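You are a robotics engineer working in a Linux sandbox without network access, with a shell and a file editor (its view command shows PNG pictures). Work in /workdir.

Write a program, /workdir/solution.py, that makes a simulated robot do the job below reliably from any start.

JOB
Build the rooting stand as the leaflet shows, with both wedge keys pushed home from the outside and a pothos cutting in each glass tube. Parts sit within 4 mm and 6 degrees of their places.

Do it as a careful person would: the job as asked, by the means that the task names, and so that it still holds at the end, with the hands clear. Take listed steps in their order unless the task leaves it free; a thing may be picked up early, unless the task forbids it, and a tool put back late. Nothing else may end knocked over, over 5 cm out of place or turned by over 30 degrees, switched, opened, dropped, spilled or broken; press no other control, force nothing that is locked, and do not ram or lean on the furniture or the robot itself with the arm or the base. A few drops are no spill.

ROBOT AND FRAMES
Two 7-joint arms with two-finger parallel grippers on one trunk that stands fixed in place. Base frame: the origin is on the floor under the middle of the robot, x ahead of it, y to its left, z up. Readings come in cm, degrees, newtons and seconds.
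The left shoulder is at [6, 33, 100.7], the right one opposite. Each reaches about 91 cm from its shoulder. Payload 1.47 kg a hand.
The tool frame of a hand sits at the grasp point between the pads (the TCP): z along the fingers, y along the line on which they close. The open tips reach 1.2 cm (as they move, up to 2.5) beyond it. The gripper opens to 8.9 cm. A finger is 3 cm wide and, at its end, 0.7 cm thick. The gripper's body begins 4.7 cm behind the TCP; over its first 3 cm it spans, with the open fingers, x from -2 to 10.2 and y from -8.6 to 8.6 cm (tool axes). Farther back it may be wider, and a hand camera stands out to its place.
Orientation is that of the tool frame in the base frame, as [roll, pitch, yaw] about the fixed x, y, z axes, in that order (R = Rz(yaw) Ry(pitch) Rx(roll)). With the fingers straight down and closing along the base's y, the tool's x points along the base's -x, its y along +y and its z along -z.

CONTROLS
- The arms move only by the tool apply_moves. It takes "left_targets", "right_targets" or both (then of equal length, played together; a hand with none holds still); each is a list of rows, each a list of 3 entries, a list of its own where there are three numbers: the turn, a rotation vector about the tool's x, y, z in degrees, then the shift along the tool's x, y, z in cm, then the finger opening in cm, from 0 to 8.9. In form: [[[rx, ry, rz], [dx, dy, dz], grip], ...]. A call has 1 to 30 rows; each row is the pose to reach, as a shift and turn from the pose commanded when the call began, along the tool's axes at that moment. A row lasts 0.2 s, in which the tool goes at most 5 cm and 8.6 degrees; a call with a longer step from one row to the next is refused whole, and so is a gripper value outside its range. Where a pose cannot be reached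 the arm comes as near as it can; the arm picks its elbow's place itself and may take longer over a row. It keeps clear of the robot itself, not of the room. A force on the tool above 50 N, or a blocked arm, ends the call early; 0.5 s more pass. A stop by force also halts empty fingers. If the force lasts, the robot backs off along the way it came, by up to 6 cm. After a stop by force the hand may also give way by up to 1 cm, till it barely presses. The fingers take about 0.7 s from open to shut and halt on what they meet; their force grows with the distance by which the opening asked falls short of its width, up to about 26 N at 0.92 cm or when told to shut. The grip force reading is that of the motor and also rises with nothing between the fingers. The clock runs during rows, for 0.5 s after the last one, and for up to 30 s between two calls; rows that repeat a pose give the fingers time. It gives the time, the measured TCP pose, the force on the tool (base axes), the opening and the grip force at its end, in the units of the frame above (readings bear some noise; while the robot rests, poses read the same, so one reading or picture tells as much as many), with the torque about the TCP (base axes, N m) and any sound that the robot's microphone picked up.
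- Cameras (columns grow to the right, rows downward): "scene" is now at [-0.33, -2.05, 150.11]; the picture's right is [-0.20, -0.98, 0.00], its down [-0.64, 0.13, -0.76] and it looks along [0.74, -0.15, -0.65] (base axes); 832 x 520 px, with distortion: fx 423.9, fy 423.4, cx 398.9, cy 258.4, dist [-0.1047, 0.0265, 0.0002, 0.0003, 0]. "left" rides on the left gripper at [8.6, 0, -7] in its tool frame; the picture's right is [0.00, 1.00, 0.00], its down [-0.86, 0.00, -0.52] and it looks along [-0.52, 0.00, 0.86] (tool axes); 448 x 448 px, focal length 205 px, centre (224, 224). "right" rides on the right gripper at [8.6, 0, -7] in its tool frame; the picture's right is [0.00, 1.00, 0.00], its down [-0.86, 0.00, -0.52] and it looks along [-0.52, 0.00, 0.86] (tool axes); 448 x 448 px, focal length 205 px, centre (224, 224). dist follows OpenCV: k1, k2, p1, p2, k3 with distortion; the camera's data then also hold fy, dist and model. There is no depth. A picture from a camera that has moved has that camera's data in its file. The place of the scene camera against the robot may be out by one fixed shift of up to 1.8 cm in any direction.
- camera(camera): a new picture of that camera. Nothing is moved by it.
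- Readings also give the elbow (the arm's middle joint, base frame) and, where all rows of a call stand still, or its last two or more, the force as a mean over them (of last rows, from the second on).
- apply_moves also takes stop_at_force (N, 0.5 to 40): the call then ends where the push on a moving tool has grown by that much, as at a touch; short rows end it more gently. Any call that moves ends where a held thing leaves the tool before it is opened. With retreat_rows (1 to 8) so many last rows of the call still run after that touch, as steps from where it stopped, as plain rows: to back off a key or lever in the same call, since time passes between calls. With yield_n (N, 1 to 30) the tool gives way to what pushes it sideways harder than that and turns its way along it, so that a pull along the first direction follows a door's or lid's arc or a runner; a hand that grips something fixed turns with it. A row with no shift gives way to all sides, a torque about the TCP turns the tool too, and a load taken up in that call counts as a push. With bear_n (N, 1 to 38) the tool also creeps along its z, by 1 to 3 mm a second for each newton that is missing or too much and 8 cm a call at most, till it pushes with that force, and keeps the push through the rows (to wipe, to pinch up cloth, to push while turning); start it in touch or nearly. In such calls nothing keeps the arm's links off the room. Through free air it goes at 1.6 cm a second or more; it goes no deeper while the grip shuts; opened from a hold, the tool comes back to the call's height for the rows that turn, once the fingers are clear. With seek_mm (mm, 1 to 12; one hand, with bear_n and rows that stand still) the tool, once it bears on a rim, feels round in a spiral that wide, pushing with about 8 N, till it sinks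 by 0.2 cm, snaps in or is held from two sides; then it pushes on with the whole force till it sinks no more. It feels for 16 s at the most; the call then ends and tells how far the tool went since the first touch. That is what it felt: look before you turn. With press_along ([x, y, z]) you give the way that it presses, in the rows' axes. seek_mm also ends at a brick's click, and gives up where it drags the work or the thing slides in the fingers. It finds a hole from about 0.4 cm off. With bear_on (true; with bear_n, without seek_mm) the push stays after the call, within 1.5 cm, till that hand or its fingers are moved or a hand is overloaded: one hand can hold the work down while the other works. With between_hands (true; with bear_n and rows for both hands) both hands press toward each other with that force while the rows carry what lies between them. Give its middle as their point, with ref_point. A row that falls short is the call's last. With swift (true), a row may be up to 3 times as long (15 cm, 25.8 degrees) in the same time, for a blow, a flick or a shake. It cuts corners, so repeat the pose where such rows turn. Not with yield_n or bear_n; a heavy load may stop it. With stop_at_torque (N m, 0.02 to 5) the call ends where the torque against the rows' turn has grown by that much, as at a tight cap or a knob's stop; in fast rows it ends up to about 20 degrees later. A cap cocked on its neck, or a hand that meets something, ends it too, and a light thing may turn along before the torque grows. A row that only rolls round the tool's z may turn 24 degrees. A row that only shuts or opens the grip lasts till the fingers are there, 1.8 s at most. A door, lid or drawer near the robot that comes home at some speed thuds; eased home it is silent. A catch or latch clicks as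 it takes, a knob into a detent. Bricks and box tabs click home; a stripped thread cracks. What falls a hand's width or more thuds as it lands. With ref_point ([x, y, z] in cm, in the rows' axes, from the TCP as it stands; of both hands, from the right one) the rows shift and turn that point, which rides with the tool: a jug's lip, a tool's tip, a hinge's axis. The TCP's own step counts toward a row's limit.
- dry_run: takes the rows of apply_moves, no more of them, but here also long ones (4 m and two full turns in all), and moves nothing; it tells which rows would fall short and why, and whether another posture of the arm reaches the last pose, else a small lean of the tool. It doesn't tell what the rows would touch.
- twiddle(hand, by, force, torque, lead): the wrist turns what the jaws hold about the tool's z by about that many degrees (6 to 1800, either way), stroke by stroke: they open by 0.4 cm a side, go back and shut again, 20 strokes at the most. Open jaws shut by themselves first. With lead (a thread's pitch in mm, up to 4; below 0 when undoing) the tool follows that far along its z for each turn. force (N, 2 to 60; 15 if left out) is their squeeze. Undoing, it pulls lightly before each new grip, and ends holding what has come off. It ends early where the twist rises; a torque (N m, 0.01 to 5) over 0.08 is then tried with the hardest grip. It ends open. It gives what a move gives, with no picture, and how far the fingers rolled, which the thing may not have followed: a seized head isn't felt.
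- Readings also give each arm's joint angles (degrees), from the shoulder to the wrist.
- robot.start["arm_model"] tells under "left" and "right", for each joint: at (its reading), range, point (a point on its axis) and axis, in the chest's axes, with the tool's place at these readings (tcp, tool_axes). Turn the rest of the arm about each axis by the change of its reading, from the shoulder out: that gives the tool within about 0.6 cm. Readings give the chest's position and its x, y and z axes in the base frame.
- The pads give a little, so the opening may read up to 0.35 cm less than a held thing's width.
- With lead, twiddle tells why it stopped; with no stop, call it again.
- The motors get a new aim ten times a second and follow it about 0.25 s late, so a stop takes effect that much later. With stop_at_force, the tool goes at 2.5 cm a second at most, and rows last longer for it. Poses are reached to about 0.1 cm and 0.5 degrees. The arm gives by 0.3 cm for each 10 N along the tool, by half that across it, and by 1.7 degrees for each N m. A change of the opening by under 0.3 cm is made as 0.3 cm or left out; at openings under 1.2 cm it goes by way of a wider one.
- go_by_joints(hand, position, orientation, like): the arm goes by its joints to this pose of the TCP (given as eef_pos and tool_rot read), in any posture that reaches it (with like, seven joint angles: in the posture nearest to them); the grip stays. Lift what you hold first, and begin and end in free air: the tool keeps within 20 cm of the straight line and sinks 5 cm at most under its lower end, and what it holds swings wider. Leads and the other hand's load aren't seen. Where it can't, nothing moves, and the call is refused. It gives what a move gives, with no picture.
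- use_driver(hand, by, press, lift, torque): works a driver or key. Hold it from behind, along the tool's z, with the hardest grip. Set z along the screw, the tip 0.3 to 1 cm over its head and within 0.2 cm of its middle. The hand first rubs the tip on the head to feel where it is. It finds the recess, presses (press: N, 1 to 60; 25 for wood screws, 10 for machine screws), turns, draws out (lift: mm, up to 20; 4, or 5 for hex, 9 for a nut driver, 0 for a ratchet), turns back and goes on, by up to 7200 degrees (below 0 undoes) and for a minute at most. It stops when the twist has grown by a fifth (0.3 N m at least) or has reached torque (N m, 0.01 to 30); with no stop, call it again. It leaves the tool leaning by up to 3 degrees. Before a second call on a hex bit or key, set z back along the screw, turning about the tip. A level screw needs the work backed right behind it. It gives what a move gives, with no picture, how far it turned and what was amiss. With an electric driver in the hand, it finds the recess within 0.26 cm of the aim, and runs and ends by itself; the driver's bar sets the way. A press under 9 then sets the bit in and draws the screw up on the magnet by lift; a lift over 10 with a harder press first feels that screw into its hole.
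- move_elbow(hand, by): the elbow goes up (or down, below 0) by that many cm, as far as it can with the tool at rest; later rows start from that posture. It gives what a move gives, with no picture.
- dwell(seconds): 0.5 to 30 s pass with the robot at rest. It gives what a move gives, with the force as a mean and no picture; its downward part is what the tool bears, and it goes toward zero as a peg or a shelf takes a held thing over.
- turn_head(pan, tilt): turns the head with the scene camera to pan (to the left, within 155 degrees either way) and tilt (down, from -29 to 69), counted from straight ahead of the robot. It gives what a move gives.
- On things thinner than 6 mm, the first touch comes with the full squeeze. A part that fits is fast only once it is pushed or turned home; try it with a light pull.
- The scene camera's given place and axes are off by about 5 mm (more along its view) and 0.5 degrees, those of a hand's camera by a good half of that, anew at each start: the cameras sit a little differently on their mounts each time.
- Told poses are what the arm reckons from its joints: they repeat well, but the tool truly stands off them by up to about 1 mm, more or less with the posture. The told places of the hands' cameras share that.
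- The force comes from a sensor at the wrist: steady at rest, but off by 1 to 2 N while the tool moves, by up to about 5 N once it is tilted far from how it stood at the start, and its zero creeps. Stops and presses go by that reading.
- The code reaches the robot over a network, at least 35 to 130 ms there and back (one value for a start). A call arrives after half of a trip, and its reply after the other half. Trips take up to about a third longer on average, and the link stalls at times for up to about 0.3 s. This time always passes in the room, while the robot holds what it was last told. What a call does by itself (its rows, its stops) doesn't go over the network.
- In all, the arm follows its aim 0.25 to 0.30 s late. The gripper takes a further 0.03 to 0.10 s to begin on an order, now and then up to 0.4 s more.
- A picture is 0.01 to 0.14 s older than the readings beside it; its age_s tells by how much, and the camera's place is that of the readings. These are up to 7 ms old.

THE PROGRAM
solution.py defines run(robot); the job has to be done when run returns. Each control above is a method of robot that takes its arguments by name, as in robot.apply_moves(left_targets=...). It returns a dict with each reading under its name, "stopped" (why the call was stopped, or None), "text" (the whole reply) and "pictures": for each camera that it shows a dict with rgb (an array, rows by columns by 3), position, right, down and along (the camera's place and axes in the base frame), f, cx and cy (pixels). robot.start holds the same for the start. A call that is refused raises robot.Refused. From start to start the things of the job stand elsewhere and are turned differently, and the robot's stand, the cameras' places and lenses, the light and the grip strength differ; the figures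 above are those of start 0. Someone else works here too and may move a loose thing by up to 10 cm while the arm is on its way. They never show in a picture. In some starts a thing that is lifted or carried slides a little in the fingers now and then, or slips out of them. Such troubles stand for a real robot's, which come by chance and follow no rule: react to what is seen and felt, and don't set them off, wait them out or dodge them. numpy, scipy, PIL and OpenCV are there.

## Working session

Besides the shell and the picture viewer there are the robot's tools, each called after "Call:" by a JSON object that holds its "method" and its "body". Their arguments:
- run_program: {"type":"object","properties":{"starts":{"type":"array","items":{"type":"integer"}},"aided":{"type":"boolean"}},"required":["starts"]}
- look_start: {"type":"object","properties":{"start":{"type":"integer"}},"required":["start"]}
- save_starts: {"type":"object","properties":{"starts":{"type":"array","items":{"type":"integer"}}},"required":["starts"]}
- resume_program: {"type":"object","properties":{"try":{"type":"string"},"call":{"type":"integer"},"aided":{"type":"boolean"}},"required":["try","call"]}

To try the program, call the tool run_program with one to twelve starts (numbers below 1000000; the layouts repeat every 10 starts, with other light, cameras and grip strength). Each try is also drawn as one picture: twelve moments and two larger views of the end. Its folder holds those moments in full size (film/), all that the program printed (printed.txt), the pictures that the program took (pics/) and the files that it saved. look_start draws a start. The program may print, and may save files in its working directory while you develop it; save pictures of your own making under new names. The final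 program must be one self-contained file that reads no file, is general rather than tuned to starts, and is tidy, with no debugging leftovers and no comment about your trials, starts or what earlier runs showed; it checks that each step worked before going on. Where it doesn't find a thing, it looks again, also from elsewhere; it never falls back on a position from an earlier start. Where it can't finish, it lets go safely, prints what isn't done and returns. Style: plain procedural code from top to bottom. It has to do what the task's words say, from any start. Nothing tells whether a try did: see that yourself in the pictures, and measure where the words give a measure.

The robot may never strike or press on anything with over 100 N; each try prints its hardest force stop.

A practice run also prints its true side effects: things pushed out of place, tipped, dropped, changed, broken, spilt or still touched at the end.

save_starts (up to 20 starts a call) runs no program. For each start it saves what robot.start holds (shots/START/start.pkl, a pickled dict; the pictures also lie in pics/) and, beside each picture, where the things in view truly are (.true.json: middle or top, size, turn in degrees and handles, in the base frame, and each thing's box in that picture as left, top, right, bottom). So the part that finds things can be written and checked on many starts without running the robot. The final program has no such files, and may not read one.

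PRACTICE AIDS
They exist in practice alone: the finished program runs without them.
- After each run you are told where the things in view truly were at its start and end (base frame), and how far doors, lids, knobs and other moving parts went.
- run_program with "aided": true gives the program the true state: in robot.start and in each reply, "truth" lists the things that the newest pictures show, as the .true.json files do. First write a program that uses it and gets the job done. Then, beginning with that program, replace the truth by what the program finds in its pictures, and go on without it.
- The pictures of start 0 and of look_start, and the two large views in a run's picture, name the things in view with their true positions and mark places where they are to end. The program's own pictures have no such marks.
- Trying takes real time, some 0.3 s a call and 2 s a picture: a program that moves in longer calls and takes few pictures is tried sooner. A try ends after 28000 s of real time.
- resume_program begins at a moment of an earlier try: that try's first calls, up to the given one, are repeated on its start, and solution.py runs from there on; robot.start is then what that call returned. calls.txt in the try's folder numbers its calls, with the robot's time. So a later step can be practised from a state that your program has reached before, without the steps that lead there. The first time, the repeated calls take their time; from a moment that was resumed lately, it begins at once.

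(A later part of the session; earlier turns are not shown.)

```bash
cd /workdir && cat src/f_handle.py
```

```text
# ---------------------------------------------------------------- taking and carrying

def fingers_at(point, azimuth, tilt, width, edge=-1.5):
    """The tool pose that has a point of the fingers' end at a place: their lower corner, or another by its x."""
    R = tool_axes(azimuth, tilt)
    return frame(np.asarray(point, float) - R @ (edge, 0, tip_reach(width)), R)


def option(hand, T, width, gape, cost, squeeze=0.0, back=7.0):
    """A way to take a thing: its width between the fingers, their opening before, and what they are told to shut to."""
    return dict(hand=hand, T=T, width=width, gape=gape, cost=cost, squeeze=squeeze, back=back)


def drawn_back(T, by):
    return T @ frame((0, 0, -by))


def best_option(name, options, goals):
    """The way to take a thing that keeps the hand clear and within reach, there and at the thing's later poses.

    The first of these is where it will be let go.
    """
    points, best, chosen = cloud(name), -np.inf, None
    for way in sorted((way for way in options if not held_by(way["hand"])), key=lambda way: way["cost"]):
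        if 1.2 - way["cost"] <= best:
            break
        hand, poses = way["hand"], [way["T"]] + [goal @ inverse(pose(name)) @ way["T"] for goal in goals]
        lifted = shifted(way["T"], max(T[2, 3] - way["T"][2, 3] + 2 for T in poses) * UP)
        over = max(stretch(hand, T) for T in poses + [lifted, drawn_back(way["T"], way["back"])]) - ARM
        if over < 0.6 and all(abs(azimuth_of(T)) < 135 for T in poses):
            for T in poses[:2]:
                back = drawn_back(T, way["back"])
                poses += [drawn_back(T, 3), back] + [raised(hand, back, back[2, 3] + z) for z in (3, 6, 9)]
            gap = min(hand_gap(T, way["gape"], points) for T in poses)
            worth = min(gap, 1.2) - way["cost"] - max(0, over + 1) / 2
            if gap > 0.05 and worth > best:
                best, chosen = worth, way
    if chosen: dbg('   option', name, chosen['hand'], 'az %.0f tilt %.0f worth %.2f cost %.2f' % (azimuth_of(chosen['T']), np.degrees(np.arcsin(chosen['T'][2, 0])), best, chosen['cost']))  # DEBUG
    return chosen


def approach(name, options, goals):
    """Brings the open fingers round a thing, looking on the way whether all is still where it was."""
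    for _ in range(5):
        way = best_option(name, options(name), goals())
        if way is None:
            raise Trouble(f"the {name} cannot be reached")
        hand, hold = way["hand"], inverse(pose(name)) @ way["T"]
        park(other(hand))
        go(hand, drawn_back(way["T"], way["back"]), way["gape"])
        views = [picture(hand)]
        if leans_anew(name, views):
            continue
        if not still_there(name, views):
            find_again(root(name))
        elif all_in_place(views):
            T = pose(name) @ hold
            if not move(hand, drawn_back(T, 4), T, stop_at_force=5) and still_there(name, [picture(hand)]):
                if np.linalg.norm((pose(name) @ hold - tool_pose(hand))[:3, 3]) < 0.4:
                    return way, hold
            move(hand, drawn_back(T, way["back"]))
    raise Trouble(f"the fingers could not be brought to the {name}")


def take(name, options, goals, rise=2.5):
    """Grips a thing, lifts it and sees that it has come along."""
    thing = THINGS[name]
    if thing["hand"]:
        return
    way, hold = approach(name, options, goals)
    hand, origin = way["hand"], pose(name)
    error = inverse(origin @ hold) @ tool_pose(hand)
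    if abs(grip(hand, way["squeeze"]) - way["width"] + 0.05) > 0.3:
        grip(hand, way["gape"])
        move(hand, drawn_back(S["aim"][hand], way["back"]))
        raise Trouble(f"the {name} is not between the fingers")
    error = frame(error[:3, 3] * (1, 0, 1), turn(turn_of(error[:3, :3]) * (0, 1, 0)))
    thing.update(origin=(thing["on"], origin), hand=hand, on=None, T=inverse(hold @ error), way=way, rise=rise,
                 pivot=apply(hold, (-0.5, 0, tip_reach(way["width"]) - 1)))
    bring(name, pose(name) @ frame(rise * UP), step=1.0)
    score = measure_held(name, picture(hand))
    if pose(name)[2, 3] < origin[2, 3] + rise - 0.45:
        lower_back(name)
        raise Trouble(f"the {name} slid in the fingers and was put back")
    if score > 0.6:
        # The fingers centre what they hold, so what seems to be left over is an error in the camera's place.
        across = 0.7 * apply(thing["T"], thing["pivot"])[1] * np.array([0, -1, 0])
        S["camera"][hand], thing["T"] = shifted(S["camera"][hand], across), shifted(thing["T"], across)
        dbg('   across', hand, _f(across))  # DEBUG


def tool_for(name, goal):
    return goal @ inverse(THINGS[name]["T"])


def bring(name, *goals, **options):
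    """Moves a held thing through poses of its own. Gives the reason if it was stopped."""
    thing = THINGS[name]
    stopped = move(thing["hand"], *[tool_for(name, goal) for goal in goals], **options)
    if opening(thing["hand"]) < thing["way"]["width"] - 0.45 or "left the tool" in (stopped or ""):
        let_go(name)
        thing["on"], thing["T"] = thing["origin"]
        thing["lost"] = True
        raise Trouble(f"the {name} slipped out of the fingers")
    return stopped


def carry(name, goal):
    """Takes the held thing to a pose, at the least height that clears everything."""
    hand, points = THINGS[name]["hand"], cloud()
    start = S["aim"][hand] @ THINGS[name]["T"]
    lowest = max(start[2, 3], goal[2, 3], S["table"] + 3.8)
    for level in np.arange(lowest, max(lowest + 1, S["table"] + 30), 1.0):
        a, b = (shifted(T, (level - T[2, 3]) * UP) for T in (start, goal))
        path = between(tool_for(name, a), tool_for(name, b), 1.5)[1:-1]
        if all(hand_gap(T, opening(hand), points) > 0.9 and load_gap(T, name, points) > 1.3 for T in path):
            break
    if bring(name, a, b, goal, step=2.0):
        raise Trouble(f"the {name} could not be carried to its place")


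def measure_held(name, view):
    """Finds how a held thing lies between the fingers: it may have slid down along the pads or turned on them.

    An upright shows only its edge to the camera of the hand that holds it, so the other hand looks as well.
    """
    thing, trials = THINGS[name], []
    views = [view] + [picture(other(thing["hand"])) for _ in range(name.startswith("upright"))]
    before, across = thing["T"], abs(thing["T"][1, :3]) > 0.7
    down = -tool_pose(thing["hand"])[2, :3]
    for slide, swing in [(0, 0.15)] + [(slide, 2.0) for slide in np.arange(0, 3.1, 0.5)]:
        thing["T"] = shifted(before, slide * down)
        fit(views, {name: np.r_[np.where(across, 0.06, 0.2), np.where(across, swing, 0.15)]}, (4, 3, 2, 1.5))
        trials.append((match(name) - (0.05 + 3 / (thing["count"] + 5)) * (swing > 1) - 0.02 * (slide > 0), thing["T"]))
    score, thing["T"] = max(trials, key=lambda trial: trial[0])
    d = inverse(before) @ thing["T"]; dbg('   held', name, _f([t[0] for t in trials]), thing['count'], _f(apply(d, thing['pivot']) - thing['pivot']), _f(turn_of(d[:3, :3])))  # DEBUG
    return score


def let_go(name, on=None):
    """Opens the fingers and draws them back the way they came."""
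    thing = THINGS[name]
    hand, way = thing["hand"], thing["way"]
    thing.update(T=pose(name), hand=None, on=on, pivot=(0, 0, 0))
    grip(hand, way["gape"])
    move(hand, drawn_back(S["aim"][hand], way["back"]), step=1.5)
    return hand


def lower_back(name):
    """Lowers the held thing to where it was taken from and lets go."""
    on, origin = THINGS[name]["origin"]
    bring(name, origin @ frame(-0.1 * UP), step=0.15, stop_at_force=2.5)
    let_go(name, on)
    put(name, origin)


def put_back():
    """Returns whatever the hands hold to where it was taken from."""
    for name in filter(None, map(held_by, HANDS)):
        thing = THINGS[name]
        carry(name, thing["origin"][1] @ frame(thing["rise"] * UP))
        measure_held(name, picture(thing["hand"]))
        lower_back(name)


def set_down(name, place):
    """Carries the held thing to a free place on the table and leaves it there."""
    hand = THINGS[name]["hand"]
    for _ in range(3):
        goal = place()
        carry(name, shifted(goal, 3.8 * UP))
        view = picture(hand)
        measure_held(name, view)
        if all_in_place([view]):
            bring(name, shifted(goal, 0.6 * UP), step=0.4, stop_at_force=4)
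            bring(name, shifted(goal, -0.1 * UP), step=0.15, stop_at_force=2.5)
            if pose(name)[2, 3] < S["table"] + 0.5:
                break
    else:
        raise Trouble(f"the {name} could not be set down")
    let_go(name)
    put(name, flat(*pose(name)[:2, 3], S["table"], heading(pose(name)[:3, 0])))
    if not still_there(name, [picture(hand)]):
        find_again(name)


# ---------------------------------------------------------------- ways to take the parts

def board_by_holes(name):
    """The corners of the fingers reach into two holes of a rail or the base, and pinch the wood between them."""
    T, top, options = pose(name), THINGS[name]["shape"]["high"][2], []
    middle = flat(*T[:3, 3], along(T, -90) + 90)
    for hand, tilt, aside in product(HANDS, (45, 38, 31, 25, 20, 53, 60), (0, -4.8, 4.8)):
        depth = min(1.05, 1.15 * np.sin(np.radians(2 * tilt)))
        corner = apply(middle, (-depth / np.tan(np.radians(2 * tilt)), aside, top - depth))
        options.append(option(hand, fingers_at(corner, heading(middle[:3, 0]), tilt, WEB), WEB, 3.4,
                              0.015 * abs(tilt - 45) + 0.2 * abs(aside) + 0.3 * (hand == "right")))
    return options


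def upright_by_top(name):
    T = pose(name)
    return [option("left", T @ fingers_at((0, 0, UPRIGHT_TOP - 4.5), 90 * np.sign(T[0, 1]), tilt, 1.2, 0.0),
                   1.2, 3.0, 0.01 * tilt, back=8.5) for tilt in range(10, 70, 5)]


def key_by_head(name, hands=HANDS):
    """The fingers pinch the head's sides, best so that the tongue stays free; the camera may be over either end."""
    T, options = pose(name), []
    hands = [hand for hand in hands if abs(T[1, 3] - SHOULDER[hand][1]) < 48]
    for hand, side, lean, off in product(hands, (1, -1), (0, 7, 14, 21, 30, -12, -24, -36), (1.05, 0.2, -0.6)):
        height = 0.3 + 1.5 * abs(np.sin(np.radians(lean)))
        point = apply(T, (1.2 + off - (1.3 - height) * np.tan(np.radians(lean)), 0, height))
        grasp = fingers_at(point, heading(-side * T[:3, 0]), side * lean, 1.2, 0.0)
        options.append(option(hand, grasp, 1.2, 2.6, 0.01 * abs(lean) + 0.15 * (side < 0) + 0.3 * (1.05 - off)))
    return options


def round_by_side(name, z, width, squeeze, tilts):
    """The fingers' lower corner is beside the axis, at a height on the thing."""
    point, azimuth = apply(pose(name), (0, 0, z)), along(pose(name), 0)
    return [option("right", fingers_at(point, azimuth, tilt, width), width, width + 0.8, 0.01 * abs(tilt - tilts[0]), squeeze)
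            for tilt in tilts]


# ---------------------------------------------------------------- making room

def free_place(name, near, pull, yaws=None, least=0.25):
    """The roomiest pose for a thing on the table, not behind or right of the base, drawn towards a point; or None."""
    taken = np.any([footprint(n, GRID, 0.1) for n in roots() if n != name], 0)
    to_things, to_edge = (cv2.distanceTransform(np.uint8(m), cv2.DIST_L2, 5) / 4 for m in (~taken, S["bare"]))
    half, (x, y), (best, place) = THINGS[name]["shape"]["high"][:2], pose("base")[:2, 3], (-np.inf, None)
    for yaw in yaws or np.arange(-12, 13, 3) + 90 * np.sign(pose(name)[1, 0] + 1e-9):
        local = KERNEL @ turn((0, 0, yaw))[:2, :2]
        body, fingers = (abs(local) < half).all(-1), (abs(local) < half + (1.3 if "key" in name else 0.4)).all(-1)
        room = np.minimum(cv2.erode(to_things, np.uint8(fingers)), cv2.erode(to_edge, np.uint8(body), borderValue=0))
        merit = np.minimum(room, 2.0) - pull * np.linalg.norm(GRID - near, axis=-1)
        merit[(room < least) | (GRID[..., 0] > min(x, 68)) | (GRID[..., 1] < y - 10)] = -np.inf
        cell = np.unravel_index(merit.argmax(), merit.shape)
        if merit[cell] > best:
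            best, place = merit[cell], flat(*GRID[cell], S["table"], yaw)
    return place


def shift_aside(name, near, pull, yaws=None):
    """Moves a thing to a free place on the table."""
    def place():
        T = free_place(name, near, pull, yaws)
        if T is None:
            raise Trouble(f"there is no room on the table for the {name}")
        return T

    take(name, key_by_head if "key" in name else board_by_holes, lambda: [place()])
    set_down(name, place)


def slide_base_back():
    """Takes the base, just clear of the table, back to where it first stood."""
    home = S["homes"].pop()
    way, hold = approach("base", board_by_holes, lambda: [home])
    hand = way["hand"]
    if abs(grip(hand, 0) - WEB) < 0.3:
        move(hand, shifted(S["aim"][hand], 0.5 * UP), shifted(home @ hold, 0.5 * UP), step=0.4, stop_at_force=18)
        T = tool_pose(hand) @ inverse(hold)
        put("base", flat(*T[:2, 3], S["table"], heading(T[:3, 0])))
        move(hand, pose("base") @ hold, step=0.15)
    grip(hand, way["gape"])
    move(hand, drawn_back(S["aim"][hand], way["back"]), step=1.5)
    if not still_there("base", [picture(hand)]):
        find_again("base")


def next_move():
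    """The first of the fewest moves of things on the table that end with the long rail in front of the base."""
    y = pose("base")[1, 3]
    back, front, last = ("wide rail", (100, y), 2.0), ("wide rail", (0, y), 2.0), ("long rail", (54, y + 2), 0.03)
    keys = [(f"key {k}", (54, 42), 0.3) for k in (1, 2)]
    before = {name: pose(name) for name in roots()}
    for plan in ([last], [back, last], [front, last], keys + [last], keys + [back, last], keys + [front, last]):
        moves = []
        for name, near, pull in plan:
            place = free_place(name, near, pull, least=0.35)
            if place is not None and np.linalg.norm(place[:3, 3] - pose(name)[:3, 3]) > 2:
                moves.append((name, near, pull))
                put(name, place)
        for name, T in before.items():
            put(name, T)
        if last in moves:
            return moves[0]
    raise Trouble("there is no room to bring the long rail within reach")


def bring_near(name):
    """Makes room in front of the base and lays the long rail there: behind the stand it would be out of reach."""
    put_back()
    for _ in range(8):
        if pose(name)[0, 3] < pose("base")[0, 3]:
            return
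        shift_aside(*next_move())
    raise Trouble(f"the {name} could not be brought within reach")


def make_takeable(name, options, goals, yaw):
    """Moves a thing to open table, turning it towards a heading, till it can be taken in a way that suits its seat."""
    for _ in range(3):
        if THINGS[name]["hand"] or best_option(name, options(name), goals()):
            return
        now = heading(pose(name)[:3, 0])
        shift_aside(name, pose("base")[:2, 3] - (14, 0), 0.3, [now + np.clip(wrap(yaw - now), -90, 90)])
```

```bash
cd /workdir && cat src/g_job.py src/z_debug.py
```

```text
# ---------------------------------------------------------------- fitting the parts

FOOT = BASE_TOP - TENON     # the height of an upright's foot over the base's
DECK = FOOT + LONG_STEP + RAIL
TUBE_FOOT = 0.8
TAPS = [(0, 0), (-1, 0), (1, 0), (0, 1), (0, -1), (-1, 1), (1, -1), (-1, -1), (1, 1), (-2, 0), (2, 0), (0, 2), (0, -2)]


def seat(name, x, z, yaw=0):
    """A part's pose in the stand, turned end for end if that is nearer to how it is now."""
    T = pose("base") @ flat(x, 0, z, yaw)
    return T if T[:3, 0] @ pose(name)[:3, 0] > 0 else T @ flat(0, 0, 0, 180)


def present(name, place):
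    """Carries the held part to a place by the stand, and looks at both from there."""
    for _ in range(3):
        carry(name, place())
        view = picture(THINGS[name]["hand"])
        if still_there("base", [view]):
            measure_held(name, view)
            return
        find_again("base")
    raise Trouble("the stand does not show where it should")


def feel_in(name, goal, entries, spread=0.08, push=5.0, short=0.0):
    """Lowers the held part into its seat. Where it lands on the rim of an opening, it tries a little to the side."""
    for height in entries:
        for tap in TAPS:
            aside = shifted(goal, spread * np.r_[tap, 0])
            bring(name, shifted(aside, (height + 0.4) * UP), step=0.4, stop_at_force=4)
            bring(name, shifted(aside, (height - 0.55) * UP), step=0.12, stop_at_force=2.5)
            dbg('      tap', name, height, tap, _f(pose(name)[:3, 3] - goal[:3, 3]), _f(turn_of(pose(name)[:3, :3] @ goal[:3, :3].T)))  # DEBUG
            if pose(name)[2, 3] < goal[2, 3] + height - 0.35:
                goal = aside
                break
        else:
            raise Trouble(f"the {name} does not go in")
    bring(name, shifted(goal, (short + 0.5) * UP), step=0.4, stop_at_force=push)
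    landed = bring(name, shifted(goal, (short or -0.9) * UP), step=0.1, stop_at_force=push)
    dbg('      end', name, _f(pose(name)[:3, 3] - goal[:3, 3]), _f(turn_of(pose(name)[:3, :3] @ goal[:3, :3].T)))  # DEBUG
    if pose(name)[2, 3] > goal[2, 3] + short + 0.45 or not (landed or short):
        raise Trouble(f"the {name} does not come to rest in its seat")


def sits(name, local, views):
    """Tells whether a part shows in its seat, given in the base's frame. If it shows higher up, it gets that pose."""
    thing, trials = THINGS[name], []
    thing.update(on="base", T=pose("base") @ local)
    if not still_there("base", views):
        return False
    goal = pose(name)
    for height in (0, 0.8, 1.6, 2.4):
        put(name, shifted(goal, height * UP))
        fit(views, {name: SEATED * (2, 2, 2, 1, 1, 1)})
        trials.append((match(name) - 0.05 * (height > 0), pose(name)))
    score, T = max(trials, key=lambda trial: trial[0])
    dbg('   sits', name, _f([t[0] for t in trials]), _f(T[:3, 3] - goal[:3, 3]))  # DEBUG
    high = T[2, 3] > goal[2, 3] + 0.4
    thing.update(lost=score < FOUND, T=T if high else goal)
    return score >= FOUND and not high


def insert(name, goal, entries, **how):
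    """Puts the held part into its seat and sees that it sits there, if need be from other places too."""
    thing = THINGS[name]
    hand, local = thing["hand"], inverse(pose("base")) @ goal
    try:
        feel_in(name, goal, entries, **how)
        let_go(name, "base")
    except Trouble:
        if thing["hand"]:
            raise
    for azimuth in (None, 0, 35):
        if azimuth is not None:
            top = apply(pose("base") @ local, thing["shape"]["level"] * UP)
            go(hand, viewpoint(hand, top, 24, azimuth * (1 if hand == "right" else -1), 65))
        if sits(name, local, [picture(hand)]):
            return
    if thing["lost"]:
        thing["on"], thing["T"] = thing["origin"]
    raise Trouble(f"the {name} does not sit in its place")


def fit_upright(name, x):
    take(name, upright_by_top, lambda: [seat(name, x, FOOT + h) for h in (0, 3)])
    present(name, lambda: seat(name, x, FOOT + TENON + 1.3))
    insert(name, seat(name, x, FOOT), [TENON])


def fit_rail(name, step):
    over = FOOT + UPRIGHT_TOP + 1.0

    def goals():
        return [seat(name, 0, z) for z in (FOOT + step, over)]

    make_takeable(name, board_by_holes, goals, heading(goals()[0][:3, 0]))
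    take(name, board_by_holes, goals)
    present(name, lambda: shifted(seat(name, 0, over), (-7, 0, 0)))
    bring(name, seat(name, 0, over))
    insert(name, seat(name, 0, FOOT + step), [z - step for z in (UPRIGHT_TOP, LONG_STEP) if z > step])


def upright_at(side):
    return max(("upright 1", "upright 2"), key=lambda name: side * pose(name)[1, 3])


def key_seat(side, out=0.0, up=0.0):
    """A key's pose in the upright on one side, drawn out and raised by so much."""
    hole = apply(pose(upright_at(side)), (0, 0, LONG_STEP + RAIL))
    return frame(hole, pose("base")[:3, :3]) @ flat(side * (0.6 - KEY_HEAD + out), 0, up, 90 - 90 * side)


def look_at_upright(side, views):
    if not still_there("base", views):
        raise Trouble("the stand does not show where it should")
    fit(views, {upright_at(side): SEATED})


def start_key(name, side):
    """Lays the key on the long rail, outside the upright, and slides its tongue halfway into the hole."""
    hand = HANDS[side < 0]
    options, goals = lambda name: key_by_head(name, [hand]), lambda: [key_seat(side), key_seat(side, 4.5, 1.2)]
    make_takeable(name, options, goals, heading(key_seat(side)[:3, 0]))
    take(name, options, goals)
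    present(name, lambda: key_seat(side, 4.5, 1.2))
    bring(name, key_seat(side, 2.9, 1.2), key_seat(side, 2.9, 0.7))
    look_at_upright(side, [picture(hand)])
    bring(name, key_seat(side, 2.9, -0.5), step=0.08, stop_at_force=1.5)
    up = (inverse(key_seat(side)) @ pose(name))[2, 3] + 0.1
    dbg('      touch', name, _f((inverse(key_seat(side)) @ pose(name))[:3, 3]))  # DEBUG
    for aside in (0, 0.09, -0.09, 0.18, -0.18):
        start, end = (key_seat(side, out, up) @ frame((0, aside, 0)) for out in (2.9, 1.1))
        bring(name, shifted(start, 0.3 * UP), start, step=0.3)
        before = force(hand)
        stopped = bring(name, end, step=0.15, stop_at_force=2)
        dbg('      end', name, aside, _f((inverse(key_seat(side)) @ pose(name))[:3, 3]), _f(force(hand) - before))  # DEBUG
        if not stopped and (force(hand) - before) @ end[:3, 0] < 0.9:
            let_go(name, "base")
            return
        bring(name, start, step=0.5)
    raise Trouble(f"the {name} does not go into its hole")


def key_gap(name, side, views):
    """How far the key's head stands off its upright."""
    trials = []
    for out in np.arange(0, 3.0, 0.4):
        put(name, key_seat(side, out))
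        fit(views, {name: np.array([0.3, 0.08, 0.02, 0.1, 0.1, 2.0])})
        trials.append((match(name), pose(name)))
    score, T = max(trials, key=lambda trial: trial[0])
    put(name, T)
    dbg('      gap', name, _f([t[0] for t in trials]), THINGS[name]['count'], _f((inverse(key_seat(side)) @ T)[:3, 3]))  # DEBUG
    if score < FOUND:
        raise Trouble(f"the {name} does not show on the rail")
    return max(0.0, (inverse(key_seat(side)) @ T)[0, 3])


def press_key(name, side):
    """Pinches the key's head and the upright together, which drives the wedge home without pushing the stand."""
    hand, home = HANDS[side < 0], 1.2 + 2 - KEY_HEAD

    def pinch():
        point = apply(key_seat(side), (2 - home / 2, -0.75 * side, 0.85))
        return fingers_at(point, along(pose("base"), -90) + 90, 15, home)

    park(other(hand))
    go(hand, drawn_back(pinch(), 5), 6.0)
    views = [picture(hand)]
    look_at_upright(side, views)
    out = key_gap(name, side, views)
    if out < 0.25:
        return
    grip(hand, home + 2 * out + 0.8)
    move(hand, pinch(), stop_at_force=4)
    grip(hand, home + out + 0.3)
    width = grip(hand, 0)
    grip(hand, width + 0.9)
    move(hand, drawn_back(S["aim"][hand], 5))
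    views = [picture(hand)]
    look_at_upright(side, views)
    if key_gap(name, side, views) > 0.3 or abs(width - home) > 0.2:
        raise Trouble(f"the {name} is not home")


def fit_tube(name, x):
    options = lambda name: round_by_side(name, TUBE_TOP - 2.0, 2.66, 1.8, (50, 55, 60, 65, 45, 40))
    take(name, options, lambda: [seat(name, x, z, 90) for z in (2.4, DECK + 1.5)], rise=3.4)
    present(name, lambda: seat(name, x, DECK + 1.2, 90))
    goal = seat(name, x, TUBE_FOOT, 90)
    corner = apply(tool_for(name, goal), (-1.5, 0, tip_reach(2.66)))[2] - pose("base")[2, 3] - DECK
    short = max(0.0, (0.8 if abs(x) > 5 else 0.25) - corner)
    insert(name, goal, [z - TUBE_FOOT - 0.5 for z in (DECK, FOOT + WIDE_STEP + RAIL)], short=short)


def fit_cutting(name, x):
    top = TUBE_FOOT + TUBE_TOP
    options = lambda name: round_by_side(name, 0.15, 3.2, 2.5, (55, 60, 65, 50, 45))
    take(name, options, lambda: [seat(name, x, z, 90) for z in (top, top + STEM + 1.5)], rise=STEM + 1)
    present(name, lambda: seat(name, x, top + STEM + 1.2, 90))
    insert(name, seat(name, x, top, 90), [STEM, PLUG], spread=0.15, push=2.5)


# ---------------------------------------------------------------- the job

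def attempt(step, name, *arguments):
    """Runs a step. After trouble it looks for what is lost and tries again; after more, from the beginning."""
    for count in range(6):
        try:
            if base_is_off():
                slide_base_back()
            if count in (2, 4):
                put_back()
                for hand in HANDS:
                    all_in_place(overview(hand))
            for lost in [n for n in roots() if THINGS[n]["lost"]]:
                look_for(lost)
            if THINGS[name]["lost"] and name in roots():
                raise Trouble(f"the {name} was not found")
            return step(name, *arguments)
        except (Trouble, S["robot"].Refused) as trouble:
            print(f"Try {count + 1}: {trouble}")
            dbg('TROUBLE', trouble)  # DEBUG
    raise Trouble(f"the {name} is not in its place")


def in_order(kind, count, key):
    return sorted((f"{kind} {k + 1}" for k in range(count)), key=lambda name: pose(name)[key])


def steps():
    """The steps of the job, in the leaflet's order."""
    keys = list(zip(in_order("key", 2, (1, 0)), (-1, 1)))
    return ([(bring_near, "long rail")]
            + [(fit_upright, name, x) for name, x in zip(in_order("upright", 2, (1, 3)), (-SLOT, SLOT))]
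            + [(fit_rail, "wide rail", WIDE_STEP), (fit_rail, "long rail", LONG_STEP)]
            + [(step, *key) for key in keys for step in (start_key, press_key)]
            + [(fit_tube, name, x) for name, x in zip(in_order("tube", 4, (0, 3)), HOLES[::-1])]
            + [(press_key, *key) for key in keys[::-1]]
            + [(fit_cutting, name, x) for name, x in zip(in_order("cutting", 4, (0, 3)), HOLES[::-1])])


def stand_clear():
    """Puts back what is still held and takes the hands away."""
    for action in (put_back, lambda: park("left"), lambda: park("right")):
        try:
            action()
        except (Trouble, S["robot"].Refused) as trouble:
            print(f"While standing clear: {trouble}")


def run(robot):
    begin(robot)
    left_to_do = None
    try:
        survey()
        left_to_do = steps()
        while left_to_do:
            attempt(*left_to_do[0])
            left_to_do.pop(0)
        print("The rooting stand is built.")
    except (Trouble, robot.Refused) as trouble:
        parts = dict.fromkeys(step[1] for step in left_to_do) if left_to_do else ["all parts"]
        print(f"Stopped: {trouble}. Not done: {', '.join(parts)}.")
    stand_clear()


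# ---- DEBUG ONLY
import pickle, traceback
LOG = []
_DBG = open('dbg.txt', 'w')
def dbg(*a): print(*a, file=_DBG, flush=True)
_picture, _move, _travel, _grip = picture, move, travel, grip
def _now(): return '%6.1f' % S['last']['time']
class _Spy:
    def __init__(self, robot): self._r = robot; self.n = 0; self.reply = None
    def __getattr__(self, k):
        a = getattr(self._r, k)
        if k in ('start', 'Refused') or not callable(a): return a
        def call(*p, **kw):
            self.n += 1; self.reply = a(*p, **kw); return self.reply
        return call
def _tag(): return '#%d %s' % (S['robot'].n, _now())
def picture(camera):
    v = _picture(camera); reply = S['robot'].reply
    LOG.append(dict(name='%03d' % len(LOG), cam=camera, pic=reply['pictures'][camera], truth=reply.get('truth'), read={k: x for k, x in S['last'].items() if k not in ('pictures', 'truth')},
                    things={n: {k: x for k, x in t.items() if k != 'shape'} for n, t in THINGS.items()}, mount={c: m.copy() for c, m in S['mount'].items()}, camera=S['camera'], table=S['table'], call=S['robot'].n,
                    state=__import__("copy").deepcopy({k: x for k, x in S.items() if k not in ("robot", "last")})))
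    v['name'] = LOG[-1]['name']
    dbg(_tag(), 'pic', camera, LOG[-1]['name'])
    return v
def _sound():
    return [l for l in S['last']['text'].split('\n') if not l.startswith(('time', 'left_', 'right_', 'chest', 'head', 'truth', 'left joints', 'right joints')) and 'joints allow' not in l and l.strip()] or ''
def _f(a, n=2): return '[' + ' '.join(('%.*f' % (n, x)) for x in a) + ']'
def _report(kind, hand, goal, r):
    e = tool_pose(hand); L = S['last']
    dbg(_tag(), kind, hand[0], _f(goal[:3, 3]), 'e', _f(e[:3, 3] - goal[:3, 3]), _f(turn_of(e[:3, :3] @ goal[:3, :3].T), 1), 'F', _f(L[hand + '_ft_force'], 1), _f(L[hand + '_ft_torque']), 'w', L[hand + '_grip_width'], _f(L[hand + '_joint angles'], 0) if kind == 'travel' or r else '', 'elb', int(L[hand + '_elbow'][2]), r or '', _sound() if not r else '')
    return r
def move(hand, *goals, **k): return _report('move', hand, goals[-1], _move(hand, *goals, **k))
def travel(hand, goal): return _report('travel', hand, goal, _travel(hand, goal))
def grip(hand, width):
    r = _grip(hand, width); dbg(_tag(), 'grip', hand[0], round(width, 2), '->', r, S['last'][hand + '_finger_force'], _f(S['last'][hand + '_ft_force'], 1), _sound()); return r
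_run = run
def run(robot):
    np.set_printoptions(suppress=True, linewidth=200)
    try: _run(_Spy(robot))
    except BaseException: dbg(traceback.format_exc()); print(traceback.format_exc()[-600:])
    finally: pickle.dump(LOG, open('log.pkl', 'wb'))
def resume(robot, run, k):
    l = pickle.load(open(f'/workdir/runs/{run}/log.pkl', 'rb'))[k]
    S.clear(); THINGS.clear(); S.update(l['state']); S.update(robot=robot, last=robot.start, mount=l['mount'])
    if 'arm_model' not in robot.start: robot.start.update({k: v for k, v in pickle.load(open('/workdir/shots/0/start.pkl', 'rb')).items() if k not in robot.start})
    for k2, v in l['read'].items(): robot.start.setdefault(k2, v)
    S['aim'] = {h: tool_pose(h) for h in HANDS}; S['grip'] = dict(S['grip'])
    for n, t in l['things'].items(): add(n, t['T']).update(t)
```

```bash
cd /workdir && ls runs | tail -12; cat dev/s.sh; cat dev/see.py; cat dev/tr.py; sed -n 1,80p dev/dev0.py
```

```text
014_start46
014_start47
014_start48
014_start49
014_start51
014_start54
015_start60
016_start60
017_start62
017_start66
017_start68
017_start69
#!/bin/sh
# usage: s.sh run [from-call to-call]  : short log
awk -v a=${2:-0} -v b=${3:-99999} '/^#/{n=substr($1,2)+0} n>=a&&n<=b' /workdir/runs/$1/dbg.txt | grep -E "${4:-tap|end |held|there|option|TROUBLE|touch|gap|sits|LOOKED|MISSING|lean|across|pic|short|left the}" | sed -E 's/^#([0-9]+) +([0-9.]+) pic (.)[a-z]+ ([0-9]+)/#\1 \3\4/' | awk '/^#[0-9]+ [lr][0-9]+$/{printf "%s ",$0;next}{print}' | sed -E 's/ +/ /g' | cut -c1-${5:-190}
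# usage: see.py run scale cols pic[:x0,y0,x1,y1][r] ...   (r = raw, no overlay); state is that of the next picture where there is one
exec(open('/workdir/dev/dev0.py').read())
L=load(sys.argv[1]); sc=float(sys.argv[2]); ims=[]
for a in sys.argv[4:]:
    raw=a.endswith('r'); a=a.rstrip('r'); k,*c=a.split(':'); v=restore(L[int(k)])
    if raw: THINGS.clear()
    im=draw(v,scale=sc)
    x0,y0,x1,y1=[int(int(q)*sc) for q in (c[0].split(',') if c else (0,0,448,390))]
    im=im[y0:y1,x0:x1].copy(); cv2.putText(im,k,(4,16),0,.5,(0,255,255),1); ims.append(im)
H=max(i.shape[0] for i in ims);W=max(i.shape[1] for i in ims)
tile([np.pad(i,((0,H-i.shape[0]),(0,W-i.shape[1]),(0,0))) for i in ims],int(sys.argv[3]))
# usage: tr.py run first last name...   truth per picture
import pickle, sys
L=pickle.load(open(f'/workdir/runs/{sys.argv[1]}/log.pkl','rb'))
for l in L[int(sys.argv[2]):int(sys.argv[3])+1]:
    print(l['name'],l['cam'][0],'t=%.0f'%l['read']['time'],' | '.join('%s %s %.0f%s'%(t['name'].split()[-1],[round(x,1) for x in t['centre']],t['yaw'],''.join(' %s=%s'%(k,v) for k,v in t.items() if k in('tilt','lean','tipped'))) for t in l['truth'] or [] if any(a in t['name'] for a in sys.argv[4:])))
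import pickle, sys, time
def dbg(*a): pass
for f in ('a_base','b_shapes','c_vision','d_motion','e_find','f_handle'):
    exec(open(f'/workdir/src/{f}.py').read())
HAND_CAMERA = frame((8.65, 0, -7.0), turn((0, -31.1, 0)) @ turn((0, 0, 90)))
def reset():
    THINGS.clear(); S.update(mount={c:np.zeros(6) for c in HANDS},camera={c:HAND_CAMERA for c in HANDS},table=74.0)
reset()
np.set_printoptions(suppress=True,linewidth=170,precision=2)
def load(run): return pickle.load(open(f'/workdir/runs/{run}/log.pkl','rb'))
def view_of(l):
    S['last']=l['read']; shot=l['pic']
    return dict(hand=l['cam'], image=shot["rgb"].astype(np.float32), f=shot["f"], wobble=np.zeros(6), centre=np.array([shot["cx"], shot["cy"]]) - 0.5,
                tool={h: tool_pose(h) for h in HANDS}, width={h: opening(h) for h in HANDS}, name=l['name'], truth=l.get('truth'))
def views_of(run,names=None,cam=None):
    return [view_of(l) for l in load(run) if l['cam']!='scene' and (names is None or l['name'] in names) and (cam is None or l['cam']==cam)]
def restore(l):
    """State as it was when picture l was taken."""
    THINGS.clear()
    for n,t in l['things'].items(): add(n,t['T']).update({k:x for k,x in t.items() if k!='shape'})
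    S['mount']={c:m.copy() for c,m in l['mount'].items()}; S['camera']=l.get('camera',S['camera']); S['table']=l.get('table',74.)
    return view_of(l)
def draw(view,names=None,scale=2):
    im=cv2.resize(view['image'].astype(np.uint8)[:,:,::-1],None,fx=scale,fy=scale,interpolation=cv2.INTER_CUBIC)
    for n in names or THINGS:
        t=THINGS[n]; p,w,tr=visible_edges(view,t)
        if len(p)==0: continue
        l,px,nn,sl=edge_geometry(view,t,p,w)
        o,c=nearest_edges(view,px,nn,1.5)
        for q,oo,cc in zip(px,o,c):
            cv2.circle(im,tuple(np.round(((q+.5)*scale-.5)*16).astype(int)),12,(0,255,0) if abs(oo)<.7 and cc>2 else (0,0,255),-1,cv2.LINE_AA,4)
    cv2.putText(im,view.get('name',''),(4,16),0,.5,(0,255,255),1)
    return im
def tile(ims,cols,out='/workdir/view/m.png'):
    ims=list(ims)
    while len(ims)%cols: ims.append(ims[0]*0)
    cv2.imwrite(out,np.vstack([np.hstack(ims[k:k+cols]) for k in range(0,len(ims),cols)]))
def show(n):
    t=THINGS[n]; T=t['T']; return '%s p %s yaw %.2f lean %s match %.2f n %d'%(n,T[:3,3].round(2),heading(T[:3,0]),np.degrees(T[:2,2]).round(2),t['match'],t['count'])
def truth_of(run):
    out={}
    for l in load(run):
        for t in l['truth'] or []: out[(t['name'],tuple(t['centre']))]=t
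    return list(out.values())
TRUE={'base':'stand base','wide rail':'wide rail','long rail':'long rail','block':'slotted block','tube holder':'tube holder','cutting holder':'cutting holder','key':'wedge key','upright':'stepped upright','tube':'glass tube','cutting':'pothos cutting'}
def error(n,truth):
    T=THINGS[n]['T']; kind=n.rstrip(' 1234')
    c=[t for t in truth if t['name']==TRUE[kind]]
    t=min(c,key=lambda t:np.linalg.norm(np.array(t['centre'][:2])-T[:2,3]))
    yaw=t['yaw']+(90 if 'holder' in n else 0)
    return np.r_[T[:2,3]-t['centre'][:2],T[2,3]-t['foot_top_z'][0],wrap(heading(T[:3,0])-yaw,360 if kind=='key' else 180)]
def make(name):
    far=flat(0,0,-100,0); add(name,far)
    if name=='block':
        for k in (1,2): add(f'upright {k}',far@flat((k-1.5)*5.6,0,.3,0),name)
    if name=='tube holder':
        for k,x in enumerate(RACK_HOLES): add(f'tube {k+1}',far@flat(x,0,.6,0),name)
    if name=='cutting holder':
        for k,x in enumerate(RACK_HOLES): add(f'cutting {k+1}',far@flat(x,0,7.4,0),name)
def goodness(V,names):
    s=n=0
    for v in V:
        for nm in names:
            t=THINGS[nm]; p,w,tr=visible_edges(v,t)
            if len(p)<3: continue
            l,px,nn,sl=edge_geometry(v,t,p,w); o,c=nearest_edges(v,px,nn,1.5)
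            s+=(np.exp(-(o/.6)**2)*np.clip((c-1.5)/4,0,1)).sum(); n+=len(p)
    return s/n
```

```bash
cd /workdir && grep -n "key 2" runs/017_start68/dbg.txt | head -40
```

```text
213:   option key 2 left az 106 tilt -24 worth 0.96 cost 0.24
219:   there? key 2 0.86 0.86 68 1 [-0.05 -0.08 -0.02] 0.23
222:   there? key 2 0.77 0.77 68 1 [-0.03  0.2   0.04] -0.00
226:   held key 2 [0.78 0.68 0.51 0.23 0.20 0.18 0.23 0.17] 65 [0.20 0.00 -0.09] [0.00 0.01 -0.00]
230:   held key 2 [0.83 0.68 0.32 0.16 0.25 0.20 0.18 0.20] 68 [-0.01 0.01 0.01] [0.01 0.02 -0.01]
236:   there? key 2 0.75 0.75 68 1 [-0.06  0.01 -0.01] 0.82
237:   option key 2 right az 93 tilt 0 worth 0.24 cost 0.00
238:   option key 2 right az 93 tilt 0 worth 0.24 cost 0.00
245:   there? key 2 0.86 0.86 64 1 [ 0.1   0.08 -0.03] -1.34
248:   there? key 2 0.70 0.70 68 1 [-0.    0.02  0.01] -0.49
252:   held key 2 [0.54 0.60 0.32 0.32 0.21 0.25 0.09 0.10] 60 [-0.09 0.06 -0.03] [0.02 2.91 -0.02]
256:   held key 2 [0.63 0.53 0.46 0.20 0.16 0.13 0.02 0.09] 32 [0.06 0.01 -0.04] [0.01 0.00 -0.00]
261:      touch key 2 [2.86 0.08 0.16]
264:      end key 2 0 [1.14 -0.07 0.25] [0.40 0.10 -0.10]
273:      gap key 2 [0.31 0.32 0.47 0.81 0.30 0.32 0.33 0.32] 66 [1.18 -0.17 0.00]
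282:      gap key 2 [0.42 0.36 0.38 0.60 0.51 0.41 0.40 0.43] 49 [1.18 0.06 -0.00]
283:TROUBLE the key 2 is not home
288:      gap key 2 [0.25 0.29 0.29 0.62 0.44 0.40 0.36 0.33] 67 [1.13 0.08 -0.00]
297:      gap key 2 [0.45 0.26 0.39 0.54 0.32 0.49 0.46 0.36] 50 [1.10 0.08 -0.00]
298:TROUBLE the key 2 is not home
329:      gap key 2 [0.36 0.40 0.57 0.47 0.43 0.40 0.40 0.44] 67 [1.02 -0.08 0.00]
338:      gap key 2 [0.53 0.33 0.58 0.44 0.39 0.43 0.46 0.35] 50 [1.05 0.06 -0.00]
339:TROUBLE the key 2 is not home
344:      gap key 2 [0.45 0.38 0.78 0.53 0.35 0.34 0.39 0.37] 66 [0.99 -0.20 0.01]
353:      gap key 2 [0.40 0.32 0.53 0.50 0.61 0.46 0.49 0.44] 49 [1.64 0.07 -0.00]
354:TROUBLE the key 2 is not home
384:      gap key 2 [0.31 0.38 0.85 0.84 0.40 0.35 0.48 0.39] 67 [1.00 -0.15 0.01]
393:      gap key 2 [0.52 0.47 0.46 0.39 0.50 0.47 0.50 0.52] 49 [2.89 -0.02 0.00]
394:TROUBLE the key 2 is not home
399:      gap key 2 [0.27 0.33 0.69 0.27 0.38 0.32 0.37 0.38] 68 [0.89 -0.20 0.00]
408:      gap key 2 [0.30 0.37 0.44 0.57 0.24 0.47 0.40 0.36] 50 [1.03 -0.06 0.00]
409:TROUBLE the key 2 is not home
```

```bash
cd /workdir && sed -n 245,298p runs/017_start68/dbg.txt | cut -c1-200; python3 dev/see.py 017_start68 2 3 53:100,100,350,390 54:100,100,350,390 55:100,100,350,390 56:100,100,350,390 57:100,100,350,390 58:100,100,350,390
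```

```text
   there? key 2 0.86 0.86 64 1 [ 0.1   0.08 -0.03] -1.34
#174  256.9 move r [55.34 -0.14 76.87] e [-0.02 -0.04 -0.01] [0.1 0.0 -0.1] F [-0.1 0.5 0.3] [-0.07 -0.02 0.01] w 2.55  elb 120  
#175  256.9 pic right 050
   there? key 2 0.70 0.70 68 1 [-0.    0.02  0.01] -0.49
#176  258.2 grip r 0.0 -> 1.19 19.9 [0.1 0.4 0.5] 
#177  259.4 move r [55.32 -0.18 79.36] e [-0.02 -0.01 0.03] [0.0 0.0 0.0] F [-0.3 0.3 0.2] [-0.05 -0.05 0.00] w 1.19  elb 121  
#178  259.4 pic right 051
   held key 2 [0.54 0.60 0.32 0.32 0.21 0.25 0.09 0.10] 60 [-0.09 0.06 -0.03] [0.02 2.91 -0.02]
#179  264.3 move r [69.84 -16.22 90.95] e [0.04 0.01 0.01] [-0.0 0.0 -0.0] F [0.1 0.2 0.9] [-0.03 0.02 0.00] w 1.19  elb 118  
#180  264.3 pic right 052
   there? base 0.66 0.36 34 7 [0.09 0.14 0.13] 0.06
   held key 2 [0.63 0.53 0.46 0.20 0.16 0.13 0.02 0.09] 32 [0.06 0.01 -0.04] [0.01 0.00 -0.00]
#181  265.7 move r [69.87 -14.43 90.49] e [-0.01 0.04 0.04] [0.0 0.0 -0.0] F [0.0 0.4 0.2] [-0.06 0.00 0.00] w 1.19  elb 117  
#182  265.7 pic right 053
   there? base 0.69 0.69 24 1 [-0.01  0.01  0.16] -0.02
#183  268.1 move r [69.82 -14.44 89.30] e [0.08 0.04 0.66] [0.0 0.0 -0.1] F [-0.2 0.5 0.8] [-0.04 -0.05 0.00] w 1.19 [19 45 -4 63 0 73 -76] elb 117 stopped in row 9 (right hand): the force on the tool
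      touch key 2 [2.86 0.08 0.16]
#184  269.3 move r [69.82 -14.44 90.06] e [-0.11 -0.08 -0.02] [-0.1 0.1 -0.1] F [0.1 0.4 0.1] [-0.05 0.01 0.00] w 1.19  elb 117  
#185  272.5 move r [69.75 -12.64 90.06] e [-0.07 -0.04 -0.01] [0.0 0.0 -0.1] F [0.5 0.5 0.0] [-0.06 -0.02 -0.02] w 1.19  elb 117  
      end key 2 0 [1.14 -0.07 0.25] [0.40 0.10 -0.10]
#186  273.5 grip r 2.6 -> 2.55 0.1 [-0.1 0.5 0.1] 
#187  275.1 move r [69.74 -12.30 97.05] e [-0.12 -0.03 0.01] [0.0 0.0 -0.1] F [0.0 0.3 0.1] [-0.05 0.01 0.00] w 2.55  elb 117  
#188  276.7 move r [69.12 -12.50 99.02] e [-0.09 -0.06 -0.12] [-0.1 0.0 -0.1] F [0.1 0.3 0.5] [-0.03 0.02 0.00] w 2.55  elb 117  
#189  279.4 travel r [69.96 -9.87 99.02] e [0.00 -0.05 -0.12] [0.2 -0.1 -0.1] F [-0.1 0.3 0.1] [-0.03 -0.02 -0.01] w 2.55 [22 31 -1 76 -5 59 21] elb 123  
#190  281.4 grip r 6.0 -> 5.95 0.1 [-0.1 0.6 0.0] 
#191  282.4 move r [69.96 -9.87 95.44] e [-0.02 -0.06 -0.04] [0.2 0.0 -0.1] F [-0.5 0.6 0.2] [-0.09 -0.07 -0.02] w 5.95  elb 122  
#192  282.4 pic right 054
   there? base 0.77 0.77 58 1 [ 0.02 -0.2   0.19] -0.02
      gap key 2 [0.31 0.32 0.47 0.81 0.30 0.32 0.33 0.32] 66 [1.18 -0.17 0.00]
#193  283.3 grip r 5.94 -> 5.95 0.0 [-0.2 0.4 0.3] 
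#194  285.9 move r [71.33 -10.02 90.63] e [0.04 -0.05 -0.07] [0.2 0.0 -0.1] F [0.0 0.5 0.2] [-0.07 -0.01 -0.02] w 5.95  elb 121  
#195  287.3 grip r 4.26 -> 4.23 0.1 [0.0 0.4 0.2] 
#196  288.5 grip r 0 -> 1.23 19.7 [0.0 3.0 0.4] 
#197  289.5 grip r 2.13 -> 2.17 0.2 [-0.3 0.4 0.4] 
#198  290.7 move r [70.04 -10.08 95.46] e [-0.06 0.01 -0.06] [0.0 -0.1 -0.0] F [-0.2 0.2 0.1] [-0.02 -0.03 -0.02] w 2.17  elb 122  
#199  290.7 pic right 055
   there? base 0.75 0.75 58 1 [ 0.   -0.    0.15] -0.14
      gap key 2 [0.42 0.36 0.38 0.60 0.51 0.41 0.40 0.43] 49 [1.18 0.06 -0.00]
TROUBLE the key 2 is not home
#200  292.1 grip r 6.0 -> 5.95 0.1 [-0.2 0.3 0.0] 
#201  292.8 move r [70.01 -10.07 95.42] e [-0.01 0.00 -0.02] [0.0 -0.0 0.1] F [-0.1 0.4 0.1] [-0.04 -0.02 -0.02] w 5.95  elb 122  
#202  292.8 pic right 056
   there? base 0.72 0.72 58 1 [-0.02 -0.    0.14] 0.01
      gap key 2 [0.25 0.29 0.29 0.62 0.44 0.40 0.36 0.33] 67 [1.13 0.08 -0.00]
#203  293.8 grip r 5.84 -> 5.95 0.0 [0.0 0.1 0.1] 
#204  296.4 move r [71.30 -10.04 90.59] e [0.01 0.02 0.01] [0.0 -0.0 0.1] F [-0.1 0.3 0.4] [-0.05 -0.01 -0.02] w 5.95  elb 120  
#205  297.8 grip r 4.21 -> 4.17 0.0 [-0.1 0.5 0.2] 
#206  299.0 grip r 0 -> 1.23 20.1 [-0.1 3.1 0.4] 
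#207  299.9 grip r 2.13 -> 2.17 0.3 [-0.1 0.4 0.0] 
#208  301.3 move r [70.01 -10.09 95.42] e [-0.02 0.01 0.01] [0.1 -0.1 0.1] F [-0.4 0.6 0.2] [-0.08 -0.06 -0.02] w 2.17  elb 122  
#209  301.3 pic right 057
   there? base 0.73 0.73 58 1 [0.03 0.01 0.14] -0.04
      gap key 2 [0.45 0.26 0.39 0.54 0.32 0.49 0.46 0.36] 50 [1.10 0.08 -0.00]
TROUBLE the key 2 is not home
```

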